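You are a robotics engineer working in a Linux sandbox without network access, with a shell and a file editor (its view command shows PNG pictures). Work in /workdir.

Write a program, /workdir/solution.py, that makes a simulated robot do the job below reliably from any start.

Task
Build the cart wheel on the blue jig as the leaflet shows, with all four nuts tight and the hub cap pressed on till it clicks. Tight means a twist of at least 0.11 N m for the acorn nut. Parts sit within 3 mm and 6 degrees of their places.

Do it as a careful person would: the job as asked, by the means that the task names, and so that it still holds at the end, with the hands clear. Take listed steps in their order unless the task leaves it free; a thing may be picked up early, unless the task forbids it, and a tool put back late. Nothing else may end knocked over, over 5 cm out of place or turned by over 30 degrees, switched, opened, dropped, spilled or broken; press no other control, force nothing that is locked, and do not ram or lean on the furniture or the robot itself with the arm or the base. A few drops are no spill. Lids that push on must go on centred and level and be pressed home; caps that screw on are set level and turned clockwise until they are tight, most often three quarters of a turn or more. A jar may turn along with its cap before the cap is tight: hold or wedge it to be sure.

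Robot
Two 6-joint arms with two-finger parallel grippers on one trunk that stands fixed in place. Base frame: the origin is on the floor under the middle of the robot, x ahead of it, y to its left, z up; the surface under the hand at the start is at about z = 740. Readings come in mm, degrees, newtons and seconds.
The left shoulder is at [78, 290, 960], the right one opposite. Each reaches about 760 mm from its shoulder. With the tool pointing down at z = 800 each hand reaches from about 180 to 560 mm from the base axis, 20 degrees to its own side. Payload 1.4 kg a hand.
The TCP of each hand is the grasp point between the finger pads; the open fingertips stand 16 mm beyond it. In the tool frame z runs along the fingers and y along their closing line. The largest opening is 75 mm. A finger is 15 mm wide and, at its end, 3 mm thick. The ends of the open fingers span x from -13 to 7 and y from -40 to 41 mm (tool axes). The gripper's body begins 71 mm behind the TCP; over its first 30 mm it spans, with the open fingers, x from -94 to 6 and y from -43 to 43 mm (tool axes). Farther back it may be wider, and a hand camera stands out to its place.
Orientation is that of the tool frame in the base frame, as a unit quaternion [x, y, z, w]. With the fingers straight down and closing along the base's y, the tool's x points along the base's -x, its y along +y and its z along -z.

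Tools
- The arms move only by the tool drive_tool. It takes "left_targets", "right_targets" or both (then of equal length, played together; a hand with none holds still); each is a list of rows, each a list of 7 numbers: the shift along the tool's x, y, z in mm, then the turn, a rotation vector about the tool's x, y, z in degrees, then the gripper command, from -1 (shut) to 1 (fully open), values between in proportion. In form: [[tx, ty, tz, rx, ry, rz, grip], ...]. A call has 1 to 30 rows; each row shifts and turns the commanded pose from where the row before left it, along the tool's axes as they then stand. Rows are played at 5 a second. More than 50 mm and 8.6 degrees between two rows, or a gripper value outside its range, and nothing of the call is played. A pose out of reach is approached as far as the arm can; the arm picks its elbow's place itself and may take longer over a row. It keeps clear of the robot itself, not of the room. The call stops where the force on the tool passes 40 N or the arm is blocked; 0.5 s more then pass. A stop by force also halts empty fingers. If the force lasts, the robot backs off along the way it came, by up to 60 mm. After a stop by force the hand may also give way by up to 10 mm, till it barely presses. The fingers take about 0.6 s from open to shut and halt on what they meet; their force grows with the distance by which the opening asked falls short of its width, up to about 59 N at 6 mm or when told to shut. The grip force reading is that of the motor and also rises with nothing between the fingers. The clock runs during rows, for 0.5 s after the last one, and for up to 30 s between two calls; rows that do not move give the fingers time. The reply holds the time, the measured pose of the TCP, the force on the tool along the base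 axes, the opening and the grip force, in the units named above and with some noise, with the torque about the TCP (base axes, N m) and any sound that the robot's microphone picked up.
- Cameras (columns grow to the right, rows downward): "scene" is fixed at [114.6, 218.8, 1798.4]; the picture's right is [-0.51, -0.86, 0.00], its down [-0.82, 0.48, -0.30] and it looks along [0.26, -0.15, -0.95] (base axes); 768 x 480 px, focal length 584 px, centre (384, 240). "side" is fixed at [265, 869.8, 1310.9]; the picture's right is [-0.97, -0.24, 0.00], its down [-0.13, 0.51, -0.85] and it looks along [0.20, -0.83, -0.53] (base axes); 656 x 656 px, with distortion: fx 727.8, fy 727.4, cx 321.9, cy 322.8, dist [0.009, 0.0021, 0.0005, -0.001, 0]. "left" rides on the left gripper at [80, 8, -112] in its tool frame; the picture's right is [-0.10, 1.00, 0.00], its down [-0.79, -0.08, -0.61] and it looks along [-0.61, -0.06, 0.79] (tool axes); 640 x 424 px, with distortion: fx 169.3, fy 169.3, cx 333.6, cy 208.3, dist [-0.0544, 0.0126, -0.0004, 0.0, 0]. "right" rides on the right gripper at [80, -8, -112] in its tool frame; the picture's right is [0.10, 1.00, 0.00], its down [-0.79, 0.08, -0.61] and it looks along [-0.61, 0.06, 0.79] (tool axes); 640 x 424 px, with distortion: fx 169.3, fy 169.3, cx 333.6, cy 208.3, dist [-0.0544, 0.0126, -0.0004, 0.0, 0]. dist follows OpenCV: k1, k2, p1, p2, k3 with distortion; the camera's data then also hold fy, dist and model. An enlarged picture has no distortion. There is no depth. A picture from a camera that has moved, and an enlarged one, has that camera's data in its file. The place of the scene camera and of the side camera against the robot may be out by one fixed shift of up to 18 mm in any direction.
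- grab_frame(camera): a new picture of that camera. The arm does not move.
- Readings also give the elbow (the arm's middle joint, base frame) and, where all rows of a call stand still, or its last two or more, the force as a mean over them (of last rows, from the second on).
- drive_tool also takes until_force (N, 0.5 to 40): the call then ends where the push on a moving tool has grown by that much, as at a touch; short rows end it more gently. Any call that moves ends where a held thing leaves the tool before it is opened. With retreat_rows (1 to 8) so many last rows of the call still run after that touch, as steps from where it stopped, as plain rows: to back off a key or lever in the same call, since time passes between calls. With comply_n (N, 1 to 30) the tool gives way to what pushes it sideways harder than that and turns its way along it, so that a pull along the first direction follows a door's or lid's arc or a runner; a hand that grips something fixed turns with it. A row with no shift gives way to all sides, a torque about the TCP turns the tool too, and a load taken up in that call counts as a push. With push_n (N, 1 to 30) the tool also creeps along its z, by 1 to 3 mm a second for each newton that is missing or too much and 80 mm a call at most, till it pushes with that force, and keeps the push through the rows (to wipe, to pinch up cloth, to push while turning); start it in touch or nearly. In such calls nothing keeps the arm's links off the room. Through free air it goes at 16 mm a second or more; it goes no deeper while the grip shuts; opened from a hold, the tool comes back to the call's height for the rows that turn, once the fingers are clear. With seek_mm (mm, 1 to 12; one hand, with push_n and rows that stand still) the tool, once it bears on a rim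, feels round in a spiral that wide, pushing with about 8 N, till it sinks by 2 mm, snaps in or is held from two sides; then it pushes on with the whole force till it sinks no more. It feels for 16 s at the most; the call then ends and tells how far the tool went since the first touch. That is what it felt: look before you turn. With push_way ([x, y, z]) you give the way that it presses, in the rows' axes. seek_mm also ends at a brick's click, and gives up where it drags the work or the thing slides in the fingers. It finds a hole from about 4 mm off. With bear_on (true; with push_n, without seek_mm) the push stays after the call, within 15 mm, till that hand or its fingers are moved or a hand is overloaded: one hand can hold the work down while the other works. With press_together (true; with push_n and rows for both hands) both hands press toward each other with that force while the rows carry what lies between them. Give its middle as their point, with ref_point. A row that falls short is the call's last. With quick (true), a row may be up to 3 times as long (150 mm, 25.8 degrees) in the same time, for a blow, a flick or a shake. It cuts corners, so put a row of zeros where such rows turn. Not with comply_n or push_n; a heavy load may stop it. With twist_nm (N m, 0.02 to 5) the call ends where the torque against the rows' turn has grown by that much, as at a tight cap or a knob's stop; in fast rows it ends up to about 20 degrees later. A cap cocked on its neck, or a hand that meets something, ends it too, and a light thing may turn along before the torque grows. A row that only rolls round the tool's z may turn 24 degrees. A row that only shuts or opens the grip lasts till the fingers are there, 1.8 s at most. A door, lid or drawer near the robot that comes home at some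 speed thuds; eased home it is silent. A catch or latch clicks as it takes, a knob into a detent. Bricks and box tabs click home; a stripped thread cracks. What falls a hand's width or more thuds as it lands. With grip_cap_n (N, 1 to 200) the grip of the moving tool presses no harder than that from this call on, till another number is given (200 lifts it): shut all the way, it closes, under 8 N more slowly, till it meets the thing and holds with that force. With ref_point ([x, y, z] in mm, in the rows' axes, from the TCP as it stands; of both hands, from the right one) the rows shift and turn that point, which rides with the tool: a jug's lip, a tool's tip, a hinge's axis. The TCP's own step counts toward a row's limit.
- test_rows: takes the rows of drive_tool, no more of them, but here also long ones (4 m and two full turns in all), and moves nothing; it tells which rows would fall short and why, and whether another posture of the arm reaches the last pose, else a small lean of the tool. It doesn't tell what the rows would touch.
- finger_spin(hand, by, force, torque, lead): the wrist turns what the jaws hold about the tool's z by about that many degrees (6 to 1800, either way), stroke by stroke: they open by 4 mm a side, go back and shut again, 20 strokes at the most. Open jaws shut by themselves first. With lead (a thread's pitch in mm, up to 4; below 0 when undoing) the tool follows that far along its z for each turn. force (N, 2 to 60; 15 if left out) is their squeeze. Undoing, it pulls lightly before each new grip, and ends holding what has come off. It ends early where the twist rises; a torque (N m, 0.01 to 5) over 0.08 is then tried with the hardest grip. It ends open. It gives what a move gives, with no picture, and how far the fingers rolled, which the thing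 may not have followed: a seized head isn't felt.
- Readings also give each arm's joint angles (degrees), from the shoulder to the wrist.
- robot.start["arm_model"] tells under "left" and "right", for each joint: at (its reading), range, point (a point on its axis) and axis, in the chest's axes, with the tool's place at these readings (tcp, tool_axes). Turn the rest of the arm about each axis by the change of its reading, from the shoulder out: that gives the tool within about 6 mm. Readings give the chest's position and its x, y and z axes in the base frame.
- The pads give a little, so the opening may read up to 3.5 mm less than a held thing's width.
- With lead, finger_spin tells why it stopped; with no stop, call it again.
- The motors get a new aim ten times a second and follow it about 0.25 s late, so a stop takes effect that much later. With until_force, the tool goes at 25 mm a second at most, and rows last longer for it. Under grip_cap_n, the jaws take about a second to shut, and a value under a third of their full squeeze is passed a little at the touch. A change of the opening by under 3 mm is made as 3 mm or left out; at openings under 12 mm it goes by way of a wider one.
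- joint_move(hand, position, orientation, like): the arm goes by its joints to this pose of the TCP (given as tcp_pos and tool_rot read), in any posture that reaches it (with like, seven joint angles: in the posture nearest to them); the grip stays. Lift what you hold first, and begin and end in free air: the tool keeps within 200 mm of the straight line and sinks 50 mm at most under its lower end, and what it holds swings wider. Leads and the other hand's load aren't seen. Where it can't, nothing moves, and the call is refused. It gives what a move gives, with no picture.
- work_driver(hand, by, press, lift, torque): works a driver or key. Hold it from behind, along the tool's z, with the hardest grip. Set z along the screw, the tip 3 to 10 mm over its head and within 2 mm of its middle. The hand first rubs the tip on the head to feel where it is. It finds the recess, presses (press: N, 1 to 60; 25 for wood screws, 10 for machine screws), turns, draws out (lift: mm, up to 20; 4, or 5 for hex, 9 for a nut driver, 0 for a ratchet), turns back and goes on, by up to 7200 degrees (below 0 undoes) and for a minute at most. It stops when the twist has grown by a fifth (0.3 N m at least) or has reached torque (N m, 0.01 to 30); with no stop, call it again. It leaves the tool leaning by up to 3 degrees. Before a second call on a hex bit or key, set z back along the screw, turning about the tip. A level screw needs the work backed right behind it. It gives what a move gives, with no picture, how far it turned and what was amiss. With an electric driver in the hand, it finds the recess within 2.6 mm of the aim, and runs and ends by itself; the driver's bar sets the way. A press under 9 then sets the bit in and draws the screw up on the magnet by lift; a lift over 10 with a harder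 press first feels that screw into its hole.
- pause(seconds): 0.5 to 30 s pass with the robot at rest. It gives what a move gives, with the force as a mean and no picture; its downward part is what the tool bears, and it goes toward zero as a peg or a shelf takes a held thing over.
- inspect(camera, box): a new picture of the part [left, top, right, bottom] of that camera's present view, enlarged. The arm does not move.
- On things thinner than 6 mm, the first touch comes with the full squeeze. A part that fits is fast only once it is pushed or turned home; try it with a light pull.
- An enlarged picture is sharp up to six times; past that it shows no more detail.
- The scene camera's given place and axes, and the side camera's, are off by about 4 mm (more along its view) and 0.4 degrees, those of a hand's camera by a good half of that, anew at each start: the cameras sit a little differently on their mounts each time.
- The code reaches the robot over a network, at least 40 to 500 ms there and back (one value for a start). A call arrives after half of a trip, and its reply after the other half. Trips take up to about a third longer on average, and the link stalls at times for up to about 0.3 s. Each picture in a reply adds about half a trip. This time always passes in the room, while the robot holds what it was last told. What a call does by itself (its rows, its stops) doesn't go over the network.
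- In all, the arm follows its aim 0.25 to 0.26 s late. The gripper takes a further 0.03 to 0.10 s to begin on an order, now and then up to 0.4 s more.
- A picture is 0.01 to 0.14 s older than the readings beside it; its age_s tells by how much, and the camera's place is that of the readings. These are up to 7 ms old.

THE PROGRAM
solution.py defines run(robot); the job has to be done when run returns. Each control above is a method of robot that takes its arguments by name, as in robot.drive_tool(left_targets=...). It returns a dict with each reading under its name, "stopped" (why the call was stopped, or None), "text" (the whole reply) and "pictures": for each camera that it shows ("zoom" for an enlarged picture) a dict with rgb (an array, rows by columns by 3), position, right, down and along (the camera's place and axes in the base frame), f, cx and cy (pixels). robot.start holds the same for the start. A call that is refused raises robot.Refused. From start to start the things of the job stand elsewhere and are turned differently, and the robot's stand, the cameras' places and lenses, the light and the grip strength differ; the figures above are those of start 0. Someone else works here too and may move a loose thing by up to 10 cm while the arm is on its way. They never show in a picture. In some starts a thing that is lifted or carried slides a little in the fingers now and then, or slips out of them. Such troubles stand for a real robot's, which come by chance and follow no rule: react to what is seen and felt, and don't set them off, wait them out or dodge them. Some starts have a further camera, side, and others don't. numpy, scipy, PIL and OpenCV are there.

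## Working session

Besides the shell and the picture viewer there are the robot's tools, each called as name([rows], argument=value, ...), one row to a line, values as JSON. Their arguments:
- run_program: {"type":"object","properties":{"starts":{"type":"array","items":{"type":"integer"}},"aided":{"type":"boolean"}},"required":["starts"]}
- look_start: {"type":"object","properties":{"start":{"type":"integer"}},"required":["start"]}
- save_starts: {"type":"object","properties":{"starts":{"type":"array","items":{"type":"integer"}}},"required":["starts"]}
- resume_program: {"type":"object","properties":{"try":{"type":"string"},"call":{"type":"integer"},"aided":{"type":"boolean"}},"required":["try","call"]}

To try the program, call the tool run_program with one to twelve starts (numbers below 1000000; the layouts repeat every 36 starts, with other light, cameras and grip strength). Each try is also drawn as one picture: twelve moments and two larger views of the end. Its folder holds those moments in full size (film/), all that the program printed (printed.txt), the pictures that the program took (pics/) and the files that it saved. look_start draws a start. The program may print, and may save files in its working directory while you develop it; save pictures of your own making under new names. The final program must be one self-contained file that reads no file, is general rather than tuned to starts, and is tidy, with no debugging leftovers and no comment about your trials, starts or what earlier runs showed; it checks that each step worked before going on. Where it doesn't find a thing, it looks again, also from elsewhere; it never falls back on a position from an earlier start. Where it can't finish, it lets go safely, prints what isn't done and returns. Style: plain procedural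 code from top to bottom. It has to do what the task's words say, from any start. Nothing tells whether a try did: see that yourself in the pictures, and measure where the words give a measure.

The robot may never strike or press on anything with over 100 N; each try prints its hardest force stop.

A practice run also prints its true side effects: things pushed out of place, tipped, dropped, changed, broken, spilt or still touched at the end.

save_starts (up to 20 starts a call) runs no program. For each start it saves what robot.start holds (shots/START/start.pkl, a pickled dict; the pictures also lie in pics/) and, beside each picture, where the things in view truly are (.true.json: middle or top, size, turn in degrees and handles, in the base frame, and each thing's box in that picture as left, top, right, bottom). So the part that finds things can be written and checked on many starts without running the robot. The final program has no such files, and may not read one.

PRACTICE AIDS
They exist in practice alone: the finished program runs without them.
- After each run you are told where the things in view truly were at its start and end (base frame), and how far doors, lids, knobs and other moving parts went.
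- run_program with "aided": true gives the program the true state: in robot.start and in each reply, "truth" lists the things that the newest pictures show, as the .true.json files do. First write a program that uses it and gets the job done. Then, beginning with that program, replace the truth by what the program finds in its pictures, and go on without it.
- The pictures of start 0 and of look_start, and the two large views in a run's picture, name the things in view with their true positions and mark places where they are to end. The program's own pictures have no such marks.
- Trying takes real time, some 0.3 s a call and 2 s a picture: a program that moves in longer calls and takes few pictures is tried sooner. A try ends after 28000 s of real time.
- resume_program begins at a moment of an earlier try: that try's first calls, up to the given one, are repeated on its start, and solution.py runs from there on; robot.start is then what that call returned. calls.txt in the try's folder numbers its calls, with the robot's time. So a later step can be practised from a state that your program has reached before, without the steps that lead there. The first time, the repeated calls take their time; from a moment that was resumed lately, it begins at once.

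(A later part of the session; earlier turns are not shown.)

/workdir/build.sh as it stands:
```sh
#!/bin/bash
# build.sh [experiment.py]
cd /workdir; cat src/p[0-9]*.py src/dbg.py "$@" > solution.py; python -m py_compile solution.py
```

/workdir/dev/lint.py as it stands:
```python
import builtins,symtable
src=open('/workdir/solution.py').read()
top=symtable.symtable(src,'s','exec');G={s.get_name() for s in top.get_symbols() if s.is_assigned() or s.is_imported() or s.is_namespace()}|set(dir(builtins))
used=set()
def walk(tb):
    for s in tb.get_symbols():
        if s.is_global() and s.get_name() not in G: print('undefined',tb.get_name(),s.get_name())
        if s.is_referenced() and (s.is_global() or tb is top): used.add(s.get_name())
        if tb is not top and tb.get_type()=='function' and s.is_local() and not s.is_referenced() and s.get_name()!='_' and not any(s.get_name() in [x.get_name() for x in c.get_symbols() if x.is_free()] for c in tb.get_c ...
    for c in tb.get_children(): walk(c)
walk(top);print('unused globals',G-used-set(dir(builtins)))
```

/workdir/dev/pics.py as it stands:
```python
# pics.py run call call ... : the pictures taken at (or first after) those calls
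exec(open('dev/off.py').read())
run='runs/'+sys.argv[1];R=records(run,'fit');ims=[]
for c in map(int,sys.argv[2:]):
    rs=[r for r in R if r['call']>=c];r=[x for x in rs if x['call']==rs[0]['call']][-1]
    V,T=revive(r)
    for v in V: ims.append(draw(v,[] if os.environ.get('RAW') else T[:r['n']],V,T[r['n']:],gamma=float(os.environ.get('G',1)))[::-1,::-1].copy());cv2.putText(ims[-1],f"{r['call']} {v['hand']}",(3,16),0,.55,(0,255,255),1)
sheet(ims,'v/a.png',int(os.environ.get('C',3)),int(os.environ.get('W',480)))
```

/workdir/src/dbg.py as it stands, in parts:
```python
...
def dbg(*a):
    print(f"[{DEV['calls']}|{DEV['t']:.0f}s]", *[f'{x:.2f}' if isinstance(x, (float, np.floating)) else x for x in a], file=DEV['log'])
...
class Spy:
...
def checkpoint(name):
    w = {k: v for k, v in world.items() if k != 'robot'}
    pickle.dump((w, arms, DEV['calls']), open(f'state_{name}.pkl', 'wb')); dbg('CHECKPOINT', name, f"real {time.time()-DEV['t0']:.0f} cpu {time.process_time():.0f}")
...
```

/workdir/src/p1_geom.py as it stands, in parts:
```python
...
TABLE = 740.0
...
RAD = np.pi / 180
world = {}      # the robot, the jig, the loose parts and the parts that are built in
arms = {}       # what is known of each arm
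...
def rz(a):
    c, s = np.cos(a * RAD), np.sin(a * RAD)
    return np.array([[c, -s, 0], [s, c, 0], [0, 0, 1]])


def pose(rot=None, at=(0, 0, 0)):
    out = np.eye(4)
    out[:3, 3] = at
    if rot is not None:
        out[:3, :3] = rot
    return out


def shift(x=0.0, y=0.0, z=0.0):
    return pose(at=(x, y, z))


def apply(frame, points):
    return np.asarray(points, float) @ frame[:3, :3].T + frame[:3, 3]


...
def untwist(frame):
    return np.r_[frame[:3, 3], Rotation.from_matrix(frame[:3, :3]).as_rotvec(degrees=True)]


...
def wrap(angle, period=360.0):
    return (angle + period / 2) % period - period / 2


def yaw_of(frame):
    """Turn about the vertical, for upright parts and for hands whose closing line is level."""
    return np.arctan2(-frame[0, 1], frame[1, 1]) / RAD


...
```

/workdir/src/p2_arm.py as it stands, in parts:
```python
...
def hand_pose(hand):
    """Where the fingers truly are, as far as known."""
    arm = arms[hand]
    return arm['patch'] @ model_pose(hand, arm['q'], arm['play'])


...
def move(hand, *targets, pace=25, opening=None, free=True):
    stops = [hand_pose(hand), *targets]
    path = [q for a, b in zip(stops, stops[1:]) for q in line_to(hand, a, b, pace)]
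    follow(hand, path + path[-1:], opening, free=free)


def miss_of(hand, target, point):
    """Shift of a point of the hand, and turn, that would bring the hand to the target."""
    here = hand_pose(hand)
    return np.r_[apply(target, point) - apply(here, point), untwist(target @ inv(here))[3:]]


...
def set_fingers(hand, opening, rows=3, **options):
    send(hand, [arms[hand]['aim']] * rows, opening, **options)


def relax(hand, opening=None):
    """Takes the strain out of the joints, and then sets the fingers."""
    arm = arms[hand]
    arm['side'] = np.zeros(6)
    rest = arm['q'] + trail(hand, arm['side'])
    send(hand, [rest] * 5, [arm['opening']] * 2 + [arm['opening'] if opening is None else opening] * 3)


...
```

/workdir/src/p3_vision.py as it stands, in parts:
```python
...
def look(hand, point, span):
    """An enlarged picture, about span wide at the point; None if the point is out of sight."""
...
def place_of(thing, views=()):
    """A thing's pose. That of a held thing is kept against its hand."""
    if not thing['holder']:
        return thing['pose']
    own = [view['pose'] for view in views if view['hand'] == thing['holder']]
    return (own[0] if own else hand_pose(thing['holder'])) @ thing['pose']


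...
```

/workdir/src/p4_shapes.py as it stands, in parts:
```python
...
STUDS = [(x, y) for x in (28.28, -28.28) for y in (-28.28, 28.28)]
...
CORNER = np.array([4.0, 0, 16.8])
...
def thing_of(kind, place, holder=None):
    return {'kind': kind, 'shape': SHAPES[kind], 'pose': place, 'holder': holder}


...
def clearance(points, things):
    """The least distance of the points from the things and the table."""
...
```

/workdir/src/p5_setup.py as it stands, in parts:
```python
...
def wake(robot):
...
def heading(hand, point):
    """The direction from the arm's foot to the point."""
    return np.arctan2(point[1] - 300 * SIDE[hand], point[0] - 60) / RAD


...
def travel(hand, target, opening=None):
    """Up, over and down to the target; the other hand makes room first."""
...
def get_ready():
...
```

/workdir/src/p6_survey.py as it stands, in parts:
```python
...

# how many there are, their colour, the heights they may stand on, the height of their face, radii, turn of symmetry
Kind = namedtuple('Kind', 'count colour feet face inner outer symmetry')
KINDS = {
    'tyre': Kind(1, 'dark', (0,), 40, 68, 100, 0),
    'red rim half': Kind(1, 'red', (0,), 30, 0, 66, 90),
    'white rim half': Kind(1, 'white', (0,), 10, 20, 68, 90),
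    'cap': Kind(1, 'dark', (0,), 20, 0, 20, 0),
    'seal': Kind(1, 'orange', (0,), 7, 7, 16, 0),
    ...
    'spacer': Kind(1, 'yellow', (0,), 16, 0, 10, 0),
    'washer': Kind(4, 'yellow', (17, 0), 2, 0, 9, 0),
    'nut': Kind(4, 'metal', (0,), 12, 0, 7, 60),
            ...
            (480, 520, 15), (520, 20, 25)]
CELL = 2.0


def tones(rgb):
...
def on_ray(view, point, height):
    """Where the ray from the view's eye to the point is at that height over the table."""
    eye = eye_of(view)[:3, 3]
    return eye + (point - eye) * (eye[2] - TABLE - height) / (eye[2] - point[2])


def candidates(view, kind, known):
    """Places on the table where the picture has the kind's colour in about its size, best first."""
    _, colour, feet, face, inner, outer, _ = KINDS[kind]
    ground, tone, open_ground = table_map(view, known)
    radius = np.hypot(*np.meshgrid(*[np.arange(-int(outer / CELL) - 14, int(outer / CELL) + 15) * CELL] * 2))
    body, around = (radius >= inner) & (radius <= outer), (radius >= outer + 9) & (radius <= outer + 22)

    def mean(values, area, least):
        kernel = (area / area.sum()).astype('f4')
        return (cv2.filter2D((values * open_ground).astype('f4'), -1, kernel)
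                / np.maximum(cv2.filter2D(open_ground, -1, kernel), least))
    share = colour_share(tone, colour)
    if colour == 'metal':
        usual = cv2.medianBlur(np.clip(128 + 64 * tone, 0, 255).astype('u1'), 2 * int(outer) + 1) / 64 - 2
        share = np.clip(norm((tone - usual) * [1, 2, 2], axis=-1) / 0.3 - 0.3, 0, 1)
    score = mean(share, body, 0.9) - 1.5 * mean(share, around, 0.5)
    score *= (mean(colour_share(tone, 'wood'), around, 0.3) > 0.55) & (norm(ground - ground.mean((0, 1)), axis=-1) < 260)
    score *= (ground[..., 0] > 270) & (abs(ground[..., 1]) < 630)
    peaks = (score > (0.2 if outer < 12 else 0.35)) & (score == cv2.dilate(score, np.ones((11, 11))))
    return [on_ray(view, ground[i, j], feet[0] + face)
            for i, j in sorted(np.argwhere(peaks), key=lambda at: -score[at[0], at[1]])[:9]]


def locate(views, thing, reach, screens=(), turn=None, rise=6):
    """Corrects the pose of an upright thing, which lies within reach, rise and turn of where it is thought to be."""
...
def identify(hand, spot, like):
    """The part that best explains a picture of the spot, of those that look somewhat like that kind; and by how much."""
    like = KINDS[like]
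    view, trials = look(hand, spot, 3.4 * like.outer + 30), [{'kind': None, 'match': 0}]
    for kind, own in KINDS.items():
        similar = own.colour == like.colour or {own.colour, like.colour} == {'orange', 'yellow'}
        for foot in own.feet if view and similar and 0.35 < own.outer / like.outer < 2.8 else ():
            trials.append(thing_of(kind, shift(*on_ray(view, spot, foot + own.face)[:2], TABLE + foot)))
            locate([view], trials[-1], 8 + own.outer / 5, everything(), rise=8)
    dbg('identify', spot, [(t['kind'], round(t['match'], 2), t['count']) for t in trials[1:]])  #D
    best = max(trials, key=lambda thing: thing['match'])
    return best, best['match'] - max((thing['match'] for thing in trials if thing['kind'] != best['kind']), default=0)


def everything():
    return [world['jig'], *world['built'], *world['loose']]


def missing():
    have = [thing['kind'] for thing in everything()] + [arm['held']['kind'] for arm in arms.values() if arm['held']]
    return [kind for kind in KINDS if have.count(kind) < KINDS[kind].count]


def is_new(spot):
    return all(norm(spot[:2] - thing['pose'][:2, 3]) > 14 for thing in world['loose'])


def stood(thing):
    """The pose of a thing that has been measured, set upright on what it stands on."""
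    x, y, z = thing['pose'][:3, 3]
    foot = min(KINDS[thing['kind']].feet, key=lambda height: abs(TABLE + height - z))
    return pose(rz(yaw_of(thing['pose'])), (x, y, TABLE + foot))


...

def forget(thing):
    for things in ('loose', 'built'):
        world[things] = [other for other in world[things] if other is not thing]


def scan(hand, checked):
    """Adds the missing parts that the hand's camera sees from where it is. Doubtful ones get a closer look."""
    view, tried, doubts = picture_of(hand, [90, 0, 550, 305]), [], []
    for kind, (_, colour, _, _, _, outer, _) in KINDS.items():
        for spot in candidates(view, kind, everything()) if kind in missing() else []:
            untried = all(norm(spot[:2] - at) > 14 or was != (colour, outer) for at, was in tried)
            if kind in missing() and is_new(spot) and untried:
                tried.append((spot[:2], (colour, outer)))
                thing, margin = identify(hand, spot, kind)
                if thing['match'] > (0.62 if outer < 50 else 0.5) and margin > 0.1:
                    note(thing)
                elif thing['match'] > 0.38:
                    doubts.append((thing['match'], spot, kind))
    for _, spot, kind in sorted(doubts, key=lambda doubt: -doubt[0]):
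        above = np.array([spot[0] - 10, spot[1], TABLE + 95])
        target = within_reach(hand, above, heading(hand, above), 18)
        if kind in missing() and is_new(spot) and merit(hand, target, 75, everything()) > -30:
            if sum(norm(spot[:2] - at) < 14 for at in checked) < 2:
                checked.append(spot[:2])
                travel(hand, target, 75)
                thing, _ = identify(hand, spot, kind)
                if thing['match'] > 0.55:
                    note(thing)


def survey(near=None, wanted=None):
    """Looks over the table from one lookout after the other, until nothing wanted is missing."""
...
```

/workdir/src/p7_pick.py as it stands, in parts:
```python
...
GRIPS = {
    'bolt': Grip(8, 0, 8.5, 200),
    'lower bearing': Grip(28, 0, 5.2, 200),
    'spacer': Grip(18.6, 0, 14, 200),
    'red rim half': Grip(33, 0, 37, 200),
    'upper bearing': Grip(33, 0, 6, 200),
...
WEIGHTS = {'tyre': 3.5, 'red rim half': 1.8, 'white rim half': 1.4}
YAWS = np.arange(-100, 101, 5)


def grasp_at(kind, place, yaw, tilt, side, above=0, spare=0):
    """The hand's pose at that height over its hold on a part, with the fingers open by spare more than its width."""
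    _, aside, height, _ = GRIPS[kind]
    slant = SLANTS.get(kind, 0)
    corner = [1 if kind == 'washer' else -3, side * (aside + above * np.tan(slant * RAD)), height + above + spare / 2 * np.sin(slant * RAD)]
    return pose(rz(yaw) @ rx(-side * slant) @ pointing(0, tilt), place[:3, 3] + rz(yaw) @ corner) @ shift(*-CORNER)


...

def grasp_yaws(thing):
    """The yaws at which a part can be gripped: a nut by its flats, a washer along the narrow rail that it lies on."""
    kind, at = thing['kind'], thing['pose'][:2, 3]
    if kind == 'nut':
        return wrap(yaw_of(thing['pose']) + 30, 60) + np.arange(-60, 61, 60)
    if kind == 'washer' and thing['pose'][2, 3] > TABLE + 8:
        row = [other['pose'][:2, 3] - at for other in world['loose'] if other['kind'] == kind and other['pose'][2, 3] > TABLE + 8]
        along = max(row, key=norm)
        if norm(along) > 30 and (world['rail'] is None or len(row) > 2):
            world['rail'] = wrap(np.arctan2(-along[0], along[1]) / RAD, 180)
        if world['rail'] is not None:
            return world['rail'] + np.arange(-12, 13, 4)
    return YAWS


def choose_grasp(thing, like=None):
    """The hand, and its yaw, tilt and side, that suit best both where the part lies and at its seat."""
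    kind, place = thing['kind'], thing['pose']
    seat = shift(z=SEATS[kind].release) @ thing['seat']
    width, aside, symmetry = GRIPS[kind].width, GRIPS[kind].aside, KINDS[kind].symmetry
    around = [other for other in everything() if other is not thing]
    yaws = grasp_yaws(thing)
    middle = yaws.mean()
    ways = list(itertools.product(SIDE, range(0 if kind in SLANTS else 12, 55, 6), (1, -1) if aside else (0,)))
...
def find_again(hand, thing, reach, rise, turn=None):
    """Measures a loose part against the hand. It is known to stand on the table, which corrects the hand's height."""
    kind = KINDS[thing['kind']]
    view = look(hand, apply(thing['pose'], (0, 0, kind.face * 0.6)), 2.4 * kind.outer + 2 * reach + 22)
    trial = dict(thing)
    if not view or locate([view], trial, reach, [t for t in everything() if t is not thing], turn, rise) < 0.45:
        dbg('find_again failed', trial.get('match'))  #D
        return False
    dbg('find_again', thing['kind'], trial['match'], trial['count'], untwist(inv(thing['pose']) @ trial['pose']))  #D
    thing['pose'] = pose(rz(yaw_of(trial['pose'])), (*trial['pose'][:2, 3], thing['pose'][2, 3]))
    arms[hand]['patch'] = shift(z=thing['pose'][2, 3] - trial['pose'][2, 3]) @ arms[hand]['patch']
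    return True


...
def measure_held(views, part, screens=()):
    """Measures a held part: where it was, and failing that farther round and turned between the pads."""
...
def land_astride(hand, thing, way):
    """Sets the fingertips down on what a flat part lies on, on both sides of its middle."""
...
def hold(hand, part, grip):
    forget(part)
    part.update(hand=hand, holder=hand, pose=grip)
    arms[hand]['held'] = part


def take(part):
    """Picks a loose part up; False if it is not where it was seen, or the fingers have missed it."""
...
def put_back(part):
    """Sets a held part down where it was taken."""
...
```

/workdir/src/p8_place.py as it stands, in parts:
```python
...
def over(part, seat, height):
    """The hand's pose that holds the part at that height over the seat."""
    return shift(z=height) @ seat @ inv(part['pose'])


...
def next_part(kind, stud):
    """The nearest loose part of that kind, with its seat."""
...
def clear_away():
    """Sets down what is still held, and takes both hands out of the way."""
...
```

```bash
cd /workdir && C=4 W=400 python dev/pics.py 042_start12 509 541 556 588 607 639 512 559; sed -n '/^\[532|/,/^\[559|/p' runs/042_start12/log.txt | cut -c1-170;  sed -n '/^\[579|/,/^\[610|/p' runs/042_start12/log.txt | cut -c1-170
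```

```text
[532|782s] sight 375 [('upp', 0.75, 241), ('whi', 0.97, 222), ('was', 1.0, 31)] [ 0.12  0.02 -0.06  0.43 -0.71  0.  ] [0.94 0.05 0.7 ] [ 0.31 -0.9   0.86]
[532|782s] RESTS washer [-0.97  0.7  -0.31 -0.14 -0.18  1.22] 1.00
[532|782s] CHECKPOINT 11 real 1028 cpu 65
[532|782s] STEP 11 ('washer', (28.28, 28.28))
[532|782s] grasp washer (np.float64(-4.959005580392165), 'left', np.float64(2.4826208944314487), 42, 0)
[534|788s] find_again washer 0.90 75 [ 1.91 -0.75 -1.54  0.2   0.08  0.  ]
[534|788s] grasp washer (np.float64(-4.965972046912032), 'left', np.float64(2.4826208944314487), 42, 0)
[536|791s] find_again washer 0.90 76 [-0.14 -0.19  0.46  0.29  0.14  0.  ]
[539|794s] find_again washer 0.88 78 [ 0.08 -0.01  0.96  0.14 -0.35 -0.  ]
[541|796s] find_again washer 0.88 74 [-0.01  0.2  -0.91  0.2  -0.28  0.  ]
[541|796s]    landed [ 1.37 -0.26  0.28]
[541|796s] at grasp [ 1.38 -0.2   0.28  0.05 -0.27  0.24]
[542|799s] closed 0.00 [ 1.2  -0.2   0.41  0.05 -0.26  0.23] [-2.   0.8  1.9]
[547|806s] identify [604.08 245.63 759.  ] [('seal', 0.21, 82), ('spacer', 0.25, 66), ('washer', 0.69, 36), ('washer', 0.68, 34)]
[547|806s] grasp washer (np.float64(-5.110034322797295), 'left', np.float64(2.4826208944314487), 42, 0)
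[549|810s] find_again washer 0.90 74 [ 1.79 -0.57 -1.77  0.14  0.09  0.  ]
[549|810s] grasp washer (np.float64(-5.110030715503198), 'left', np.float64(2.4826208944314487), 42, 0)
[551|813s] find_again washer 0.86 77 [ 0.42 -0.15  0.71  0.19  0.04 -0.  ]
[554|816s] find_again washer 0.87 78 [-0.07 -0.25  0.83  0.09  0.   -0.  ]
[556|819s] find_again washer 0.87 76 [-0.36  0.07 -0.87 -0.01 -0.37  0.  ]
[556|819s]    landed [ 0.48 -0.41  0.15]
[556|819s] at grasp [ 0.49 -0.39  0.15  0.18 -0.02 -0.25]
[557|821s] closed 17.70 [ 0.36 -0.43  0.08  0.19  0.05 -0.27] [-2.   0.9  3.5]
[559|823s] in hand 17.70 0.86 67 [-0.28  0.02  0.03  0.07 -0.92  0.  ] [-0.1  0.  -3. ]
[579|847s] sight 400 [('upp', 0.84, 199), ('whi', 0.9, 282), ('was', 0.93, 28)] [ 0.32  0.46  0.11 -0.16  0.95  0.  ] [1.76 1.3  0.57] [-0.01  0.5   0.9 ]
[579|847s] RESTS washer [ 0.04  0.09  0.11  0.22  0.83 -0.16] 0.93
[579|847s] CHECKPOINT 12 real 1130 cpu 70
[579|847s] STEP 12 ('washer', (-28.28, -28.28))
[579|847s] grasp washer (np.float64(-5.1198897966437205), 'left', np.int64(5), 18, 0)
[581|853s] find_again washer 0.56 80 [-7.99  5.02 13.06  0.   -0.19 -0.  ]
[581|853s] grasp washer (np.float64(-5.323908922509798), 'left', np.int64(0), 18, 0)
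[583|855s] find_again washer 0.93 90 [-2.41 -1.43  4.35  0.09 -0.05  0.  ]
[585|857s] find_again washer 0.91 86 [ 0.37 -0.26  0.23  0.16 -0.02 -0.  ]
[588|861s] find_again washer 0.91 90 [ 0.18 -0.08 -1.59  0.12 -0.14 -0.  ]
[588|861s]    landed [ 0.08 -0.32 -0.31]
[588|861s] at grasp [ 0.08 -0.32 -0.31 -0.01 -0.13 -0.61]
[589|864s] closed 0.00 [-0.02 -0.35 -0.07 -0.01 -0.13 -0.57] [-2.9 -0.1  1.4]
[594|870s] identify [481.1  323.89 759.  ] [('seal', 0.17, 76), ('spacer', 0.27, 73), ('washer', 0.58, 40), ('washer', 0.68, 38)]
[594|870s] grasp washer (np.float64(-5.113958085933135), 'left', np.int64(5), 18, 0)
[596|876s] find_again washer 0.80 74 [-0.75 -1.3  -1.52  0.06 -0.16 -0.  ]
[596|876s] grasp washer (np.float64(-5.15791631092379), 'left', np.int64(0), 18, 0)
[599|879s] find_again washer 0.92 86 [ 0.7   0.07  1.3   0.14 -0.19  0.  ]
[602|882s] find_again washer 0.91 88 [-0.41  0.24  0.05  0.2  -0.1   0.  ]
[607|888s] find_again washer 0.89 90 [-0.36 -0.41 -0.4   0.13  0.03 -0.  ]
[607|888s]    landed [ 0.64 -0.25  0.48]
[607|888s] at grasp [ 0.64 -0.25  0.48 -0.29 -0.15  0.57]
[608|891s] closed 17.80 [ 0.63 -0.37  0.47 -0.33 -0.13  0.52] [-3.1 -0.2  4.7]
[610|893s] in hand 17.80 0.97 77 [ 0.24 -0.03 -0.19  0.02 -0.25 -0.  ] [-0.5  1.4 -3.5]
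```

View /workdir/v/a.png

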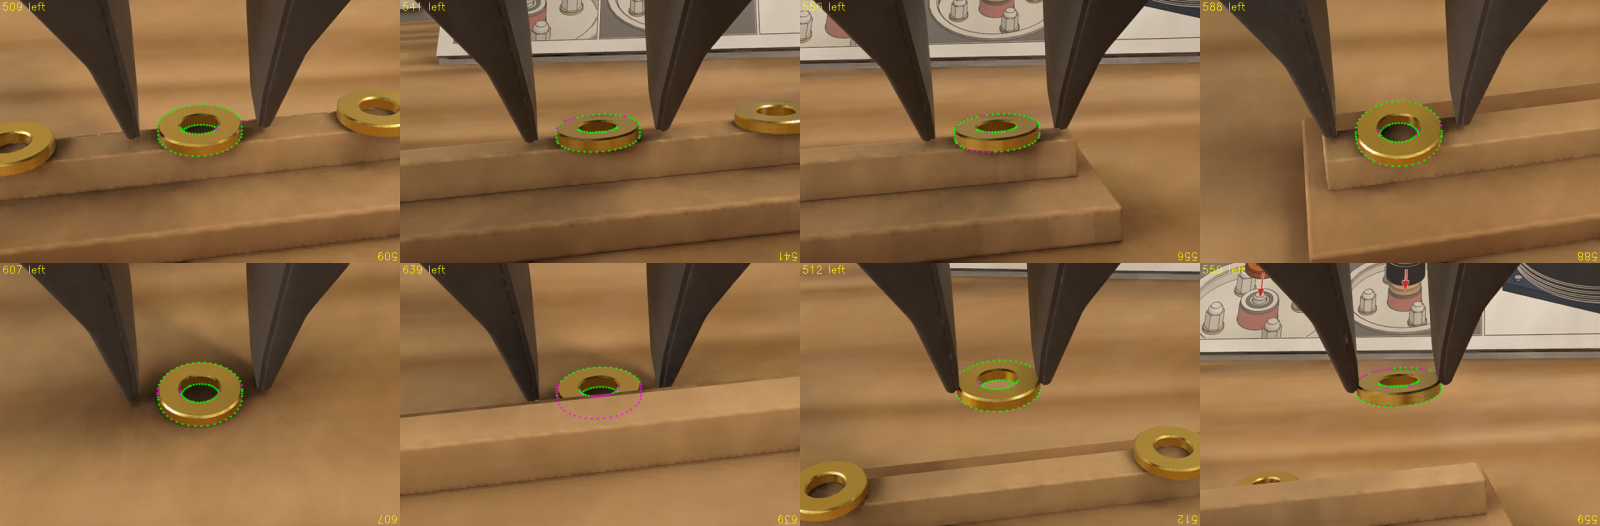

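```bash
cd /workdir && cp -r src /tmp/src_042 && python - <<'E'
import re
def sub(f,a,b,n=1):
    s=open(f).read(); assert s.count(a)>=1,(f,a); assert n!=1 or s.count(a)==1,(f,a,s.count(a)); open(f,'w').write(s.replace(a,b))
f='src/p6_survey.py'
s=open(f).read()
s=s.replace("# how many there are, their colour, the heights they may stand on, the height of their face, radii, turn of symmetry\nKind = namedtuple('Kind', 'count colour feet face inner outer symmetry')","# how many there are, their colour, the height of their face, their radii, their turn of symmetry\nKind = namedtuple('Kind', 'count colour face inner outer symmetry')")
s=s.replace(" (0,), "," ").replace(" (17, 0), "," ")
s=s.replace("CELL = 2.0\n","CELL = 2.0\nRIDGE = 17.0    # height of the narrow rail that the washers lie on\n")
s=s.replace("_, colour, feet, face, inner, outer, _ = KINDS[kind]","_, colour, face, inner, outer, _ = KINDS[kind]")
s=s.replace("return [on_ray(view, ground[i, j], feet[0] + face)\n            for i, j in sorted(np.argwhere(peaks), key=lambda at: -score[at[0], at[1]])[:9]]",
"best = sorted(np.argwhere(peaks), key=lambda at: -score[at[0], at[1]])[:9]\n    return [standing_at(view, ground[i, j], kind) + [0, 0, face] for i, j in best]")
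s=s.replace('''def candidates(view''','''def find_rail():
    """The row in which the washers lie, as a frame with its y along the row."""
    row = [thing['pose'][:3, 3] for thing in world['loose'] if thing['kind'] == 'washer']
    rails = [pose(rz(wrap(np.arctan2(a[0] - b[0], b[1] - a[1]) / RAD, 180)), a) for a, b in itertools.combinations(row, 2)]
    world['rail'] = min(rails, key=lambda rail: np.minimum(abs(apply(inv(rail), row)[:, 0]), 10).sum(), default=None)


def by_rail(point, distance):
    return world['rail'] is None or (abs(apply(inv(world['rail']), point)[:2]) < [distance, 150]).all()


def standing_at(view, spot, kind):
    """Where a part stands whose face the view shows in line with the spot."""
    face = KINDS[kind].face
    foot = RIDGE if kind == 'washer' and by_rail(on_ray(view, spot, RIDGE + face), 12) else 0
    return on_ray(view, spot, foot + face) - [0, 0, face]


def candidates(view''')
s=s.replace('''        for foot in own.feet if view and similar and 0.35 < own.outer / like.outer < 2.8 else ():
            trials.append(thing_of(kind, shift(*on_ray(view, spot, foot + own.face)[:2], TABLE + foot)))
            locate([view], trials[-1], 8 + own.outer / 5, everything(), rise=8)
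''','''        if view and similar and 0.35 < own.outer / like.outer < 2.8:
            foot = standing_at(view, spot, kind)
            thing = thing_of(kind, shift(*foot))
            locate([view], thing, 8 + own.outer / 5, everything(), rise=8)
            trials.append({**thing, 'pose': stood(thing, [foot[2]])})
''')
a=s.index('def stood(thing)');b=s.index('def forget(')
s=s[:a]+'''def stood(thing, levels):
    """The pose of a thing that has been measured, set upright on the nearest of these levels."""
    x, y, z = thing['pose'][:3, 3]
    return pose(rz(yaw_of(thing['pose'])), (x, y, min(levels, key=lambda level: abs(level - z))))


def note(thing):
    if thing['kind'] in missing() and is_new(thing['pose'][:3, 3]):
        world['loose'].append(thing)


'''+s[b:]
s=s.replace("for kind, (_, colour, _, _, _, outer, _) in KINDS.items():","for kind, (_, colour, _, _, outer, _) in KINDS.items():")
open(f,'w').write(s)
f='src/p7_pick.py'
s=open(f).read()
a=s.index('def grasp_yaws');b=s.index('def choose_grasp')
s=s[:a]+'''def grasp_yaws(thing):
    """The yaws at which a part can be gripped: a nut by its flats, a washer along the rail that it lies on."""
    kind, at = thing['kind'], thing['pose'][:3, 3]
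    if kind == 'nut':
        return wrap(yaw_of(thing['pose']) + 30, 60) + np.arange(-60, 61, 60)
    if kind == 'washer' and world['rail'] is not None and by_rail(at, 25) and at[2] < TABLE + RIDGE + 5:
        return yaw_of(world['rail']) + np.arange(-12, 13, 4)
    return YAWS


'''+s[b:]
s=s.replace('''    thing['pose'] = pose(rz(yaw_of(trial['pose'])), (*trial['pose'][:2, 3], thing['pose'][2, 3]))
''','''    thing['pose'] = stood(trial, [thing['pose'][2, 3]] + [TABLE, TABLE + RIDGE] * (thing['kind'] == 'washer'))
''')
s=s.replace("It is known to stand on the table, which corrects the hand's height.","What it stands on is known, which corrects the hand's height.")
s=s.replace("corner = [1 if kind == 'washer' else -3,","corner = [AIM[0] if kind == 'washer' else -3,").replace("YAWS = np.arange(-100, 101, 5)\n","YAWS = np.arange(-100, 101, 5)\nAIM = [1]\n")
open(f,'w').write(s)
E
cat > dev/e18.py <<'E'
def run(robot):
    import random
    wake(Spy(robot)); get_ready(); survey(); find_rail(); checkpoint('0')
    rnd=random.Random(int(world['jig']['pose'][0,3]*1000))
    GRIPS['washer']=GRIPS['washer']._replace(squeeze=15)
    def fetch():
        for _ in range(4):
            part=next_part('washer',STUDS[0])
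            if take(part): return part
            forget(part);survey(part['pose'][:3,3],'washer')
    spots=[np.array([x,y,TABLE]) for x in range(400,500,10) for y in range(380,520,10)]
    spot=max(spots,key=lambda s:min(clearance(s[None]+[[0,0,200],[0,0,200]],[])*0+norm(s[:2]-t['pose'][:2,3])-KINDS[t['kind']].outer for t in world['loose']))
    dbg('spot',spot)
    def lay(part):
        part['home']=shift(*spot); put_back(part); part['pose']=shift(*spot); part.pop('grip'); world['loose'].append(part)
    part=fetch(); lay(part); hand='left'; arm=arms[hand]
    for n in range(45):
        tilt=rnd.choice((18,30,42)); AIM[0]=rnd.uniform(-3.5,4.5); sq=rnd.choice((7,15,15,200)) if -2<AIM[0]<2.5 else rnd.choice((7,15))
        way=(heading(hand,part['pose'][:3,3]),tilt,0)
        g=lambda above:grasp_at('washer',part['pose'],*way,above,8)
        move(hand,g(20),pace=10,opening=40)
        if not find_again(hand,part,14,5):
            forget(part);survey(part['pose'][:3,3],'washer');part=min((t for t in world['loose'] if t['kind']=='washer'),key=lambda t:norm(t['pose'][:2,3]-spot[:2]))
            if part['pose'][2,3]>TABLE+5 or norm(part['pose'][:2,3]-spot[:2])>25:
                if not take(part): part=fetch()
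                lay(part)
            else: travel(hand,g(30))
            continue
        move(hand,g(4),pace=10,opening=27); find_again(hand,part,3,3)
        land_astride(hand,part,way)
        rel=(apply(hand_pose(hand),CORNER)-part['pose'][:3,3])@rz(way[0]); before=hand_pose(hand); p0=part['pose']
        set_fingers(hand,0,5,grip_cap_n=sq)
        w=arm['width']; mv=-miss_of(hand,before,CORNER)[:3]@rz(way[0]); res=None
        if w>12:
            grip=inv(before)@p0; hold(hand,part,grip)
            try:
                move(hand,shift(z=8)@hand_pose(hand),pace=5)
                measure_held([look(hand,place_of(part)[:3,3],50)],part)
                res=(round(part['match'],2),(place_of(part)[:3,3]-apply(hand_pose(hand),CORNER))@rz(way[0]),untwist(inv(grip)@part['pose'])[3:5],arm['width'])
                move(hand,over(part,p0,0.5),pace=4,free=False)
            except Slip: res='SLIP'
            arm['held']=None; part.update(holder=None,pose=p0); world['loose'].append(part)
        relax(hand,30)
        dbg('TRIAL',tilt,sq,'corner',rel,'moved',mv,'w',w,res)
    clear_away()
E
./build.sh dev/e18.py; python dev/lint.py | grep -E "undefined|unused"
```

```text
unused rows_between opening
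unused line_to hand
unused move pace
unused sink first
unused sink step
unused genexpr .0
unused genexpr .0
unused genexpr .0
unused genexpr .0
unused genexpr .0
unused genexpr .0
unused moved x
unused moved y
unused genexpr .0
unused genexpr .0
unused genexpr .0
unused both_fingers points
unused both_fingers width
unused genexpr .0
unused within_reach point
unused within_reach yaw
unused genexpr .0
unused blue_patch areas
unused genexpr .0
unused silhouette_mask outer
unused candidates face
unused genexpr .0
unused missing have
unused genexpr .0
unused forget thing
unused genexpr .0
unused genexpr .0
unused genexpr .0
unused genexpr .0
unused choose_grasp width
unused choose_grasp around
unused genexpr .0
unused genexpr .0
unused genexpr .0
unused genexpr .0
unused genexpr .0
unused genexpr .0
unused genexpr .0
unused swing_of nut
unused swing_of seat
unused swing_of others
unused wiggle shake
unused wiggle middle
unused genexpr .0
unused genexpr .0
unused swing holding
unused swing push
unused tighten others
unused genexpr .0
unused fit i
unused run n
unused genexpr .0
unused genexpr .0
unused globals {'restore', 'lean_of', 'os', 'run', 'level_grid'}
```

run_program(starts=[2,5,12,13])

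```text
start 2: the program crashed; ended at 1052 s after 709 calls; force stops 0; side effects: none; picture: runs/043_start2/film.png
truly, at the start (base frame, mm): 
truly, at the end (base frame, mm): 
Traceback (most recent call last):
  File "solution.py", line 2006, in run
    if not take(part): part=fetch()
           ~~~~^^^^^^
  File "solution.py", line 1410, in take
    hand, *way = choose_grasp(part)
                 ~~~~~~~~~~~~^^^^^^
  File "solution.py", line 1274, in choose_grasp
    seat = shift(z=SEATS[kind].release) @ thing['seat']
                                          ~~~~~^^^^^^^^
KeyError: 'seat'

start 5: the program crashed; ended at 333 s after 248 calls; force stops 0; side effects: none; picture: runs/043_start5/film.png
truly, at the start (base frame, mm): red rim half middle [414.0, -186.0, 766.0], turned -81.0 degrees; white rim half middle [599.0, -214.0, 748.0], turned -105.0 degrees; ribbed cart tire middle [434.0, 271.0, 761.0], turned -82.0 degrees; flanged bearing middle [392.0, 484.0, 746.0], turned -81.0 degrees; flanged bearing middle [513.0, 457.0, 746.0], turned -36.0 degrees; brass spacer middle [629.0, 364.0, 754.0], turned -100.0 degrees; orange dust seal middle [342.0, -356.0, 744.0], turned -112.0 degrees; rim bolt middle [404.0, 11.0, 751.0], turned -96.0 degrees; yellow zinc washer middle [639.0, 239.0, 758.0], turned -85.0 degrees; rim bolt middle [344.0, 42.0, 751.0], turned -65.0 degrees; yellow zinc washer middle [643.0, 197.0, 758.0], turned -85.0 degrees; rim bolt middle [343.0, -22.0, 751.0], turned -117.0 degrees; yellow zinc washer middle [646.0, 155.0, 758.0], turned -85.0 degrees; rim bolt middle [387.0, -24.0, 751.0], turned -96.0 degrees; yellow zinc washer middle [649.0, 113.0, 758.0], turned -85.0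 degrees; acorn nut middle [477.0, -297.0, 751.0], turned -4.0 degrees
truly, at the end (base frame, mm): red rim half middle [414.0, -186.0, 766.0], turned -81.0 degrees; white rim half middle [599.0, -214.0, 748.0], turned -105.0 degrees; ribbed cart tire middle [434.0, 271.0, 761.0], turned -82.0 degrees; flanged bearing middle [392.0, 484.0, 746.0], turned -81.0 degrees; flanged bearing middle [513.0, 457.0, 746.0], turned -36.0 degrees; brass spacer middle [629.0, 364.0, 754.0], turned -100.0 degrees; orange dust seal middle [342.0, -356.0, 744.0], turned -112.0 degrees; rim bolt middle [404.0, 11.0, 751.0], turned -96.0 degrees; yellow zinc washer middle [644.0, 237.0, 749.0], turned -104.0 degrees; rim bolt middle [344.0, 42.0, 751.0], turned -65.0 degrees; yellow zinc washer middle [658.0, 196.0, 758.0], turned -90.0 degrees; rim bolt middle [343.0, -22.0, 751.0], turned -117.0 degrees; yellow zinc washer middle [658.0, 155.0, 758.0], turned -90.0 degrees; rim bolt middle [387.0, -24.0, 751.0], turned -96.0 degrees; yellow zinc washer middle [658.0, 112.0, 758.0], turned -90.0 degrees; acorn nut middle [477.0, -297.0, 751.0], turned -4.0 degrees
Traceback (most recent call last):
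  File "solution.py", line 1997, in run
    part=fetch(); lay(part); hand='left'; arm=arms[hand]
                  ~~~^^^^^^
  File "solution.py", line 1996, in lay
    part['home']=shift(*spot); put_back(part); part['pose']=shift(*spot); part.pop('grip'); world['loose'].append(part)
    ~~~~^^^^^^^^
TypeError: 'NoneType' object does not support item assignment

start 12: the program ran to its end; ended at 1191 s after 854 calls; force stops 0; side effects: none; picture: runs/043_start12/film.png
truly, at the start (base frame, mm): red rim half middle [390.0, -202.0, 766.0], turned -93.0 degrees; white rim half middle [592.0, -140.0, 748.0], turned -91.0 degrees; ribbed cart tire middle [418.0, 265.0, 761.0], turned -88.0 degrees; flanged bearing middle [356.0, 441.0, 746.0], turned -73.0 degrees; flanged bearing middle [526.0, 412.0, 746.0], turned 1.0 degrees; brass spacer middle [498.0, 465.0, 754.0], turned -84.0 degrees; orange dust seal middle [344.0, -377.0, 744.0], turned -66.0 degrees; rim bolt middle [443.0, 132.0, 751.0], turned -80.0 degrees; yellow zinc washer middle [570.0, 328.0, 758.0], turned -86.0 degrees; rim bolt middle [333.0, 106.0, 751.0], turned -95.0 degrees; yellow zinc washer middle [573.0, 286.0, 758.0], turned -86.0 degrees; rim bolt middle [405.0, -71.0, 751.0], turned -77.0 degrees; yellow zinc washer middle [576.0, 244.0, 758.0], turned -86.0 degrees; rim bolt middle [349.0, 16.0, 751.0], turned -87.0 degrees; yellow zinc washer middle [579.0, 202.0, 758.0], turned -86.0 degrees; acorn nut middle [452.0, -320.0, 751.0], turned -15.0 degrees
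truly, at the end (base frame, mm): red rim half middle [390.0, -202.0, 766.0], turned -93.0 degrees; white rim half middle [592.0, -140.0, 748.0], turned -91.0 degrees; ribbed cart tire middle [418.0, 265.0, 761.0], turned -88.0 degrees; flanged bearing middle [356.0, 441.0, 746.0], turned -73.0 degrees; flanged bearing middle [526.0, 412.0, 746.0], turned 1.0 degrees; brass spacer middle [498.0, 465.0, 754.0], turned -84.0 degrees; orange dust seal middle [344.0, -377.0, 744.0], turned -66.0 degrees; rim bolt middle [443.0, 132.0, 751.0], turned -80.0 degrees; yellow zinc washer middle [412.0, 536.0, 741.0], turned -33.0 degrees; rim bolt middle [333.0, 106.0, 751.0], turned -95.0 degrees; yellow zinc washer middle [573.0, 286.0, 758.0], turned -86.0 degrees; rim bolt middle [405.0, -71.0, 751.0], turned -77.0 degrees; yellow zinc washer middle [576.0, 244.0, 758.0], turned -86.0 degrees; rim bolt middle [349.0, 16.0, 751.0], turned -87.0 degrees; yellow zinc washer middle [579.0, 202.0, 758.0], turned -86.0 degrees; acorn nut middle [452.0, -320.0, 751.0], turned -15.0 degrees

start 13: the program ran to its end; ended at 1150 s after 817 calls; force stops 0; side effects: none; picture: runs/043_start13/film.png
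truly, at the start (base frame, mm): red rim half middle [406.0, -217.0, 766.0], turned -90.0 degrees; white rim half middle [589.0, -148.0, 748.0], turned -69.0 degrees; ribbed cart tire middle [456.0, 272.0, 761.0], turned -81.0 degrees; flanged bearing middle [376.0, 445.0, 746.0], turned -65.0 degrees; flanged bearing middle [452.0, 458.0, 746.0], turned -5.0 degrees; brass spacer middle [515.0, 428.0, 754.0], turned -62.0 degrees; orange dust seal middle [342.0, -324.0, 744.0], turned -92.0 degrees; rim bolt middle [338.0, 89.0, 751.0], turned -121.0 degrees; yellow zinc washer middle [629.0, 195.0, 758.0], turned -81.0 degrees; rim bolt middle [374.0, 124.0, 751.0], turned -89.0 degrees; yellow zinc washer middle [636.0, 154.0, 758.0], turned -81.0 degrees; rim bolt middle [373.0, -34.0, 751.0], turned -82.0 degrees; yellow zinc washer middle [642.0, 112.0, 758.0], turned -81.0 degrees; rim bolt middle [399.0, 19.0, 751.0], turned -59.0 degrees; yellow zinc washer middle [649.0, 71.0, 758.0], turned -81.0 degrees; acorn nut middle [462.0, -313.0, 751.0], turned -14.0 degrees
truly, at the end (base frame, mm): red rim half middle [406.0, -217.0, 766.0], turned -90.0 degrees; white rim half middle [589.0, -148.0, 748.0], turned -69.0 degrees; ribbed cart tire middle [456.0, 272.0, 761.0], turned -81.0 degrees; flanged bearing middle [376.0, 445.0, 746.0], turned -65.0 degrees; flanged bearing middle [452.0, 458.0, 746.0], turned -5.0 degrees; brass spacer middle [515.0, 428.0, 754.0], turned -62.0 degrees; orange dust seal middle [342.0, -324.0, 744.0], turned -92.0 degrees; rim bolt middle [338.0, 89.0, 751.0], turned -121.0 degrees; yellow zinc washer middle [617.0, 196.0, 754.0], turned -114.0 degrees; rim bolt middle [374.0, 124.0, 751.0], turned -89.0 degrees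; yellow zinc washer middle [358.0, 543.0, 741.0], turned -28.0 degrees; rim bolt middle [373.0, -34.0, 751.0], turned -82.0 degrees; yellow zinc washer middle [642.0, 112.0, 758.0], turned -81.0 degrees; rim bolt middle [399.0, 19.0, 751.0], turned -59.0 degrees; yellow zinc washer middle [649.0, 70.0, 758.0], turned -81.0 degrees; acorn nut middle [462.0, -313.0, 751.0], turned -14.0 degrees
```

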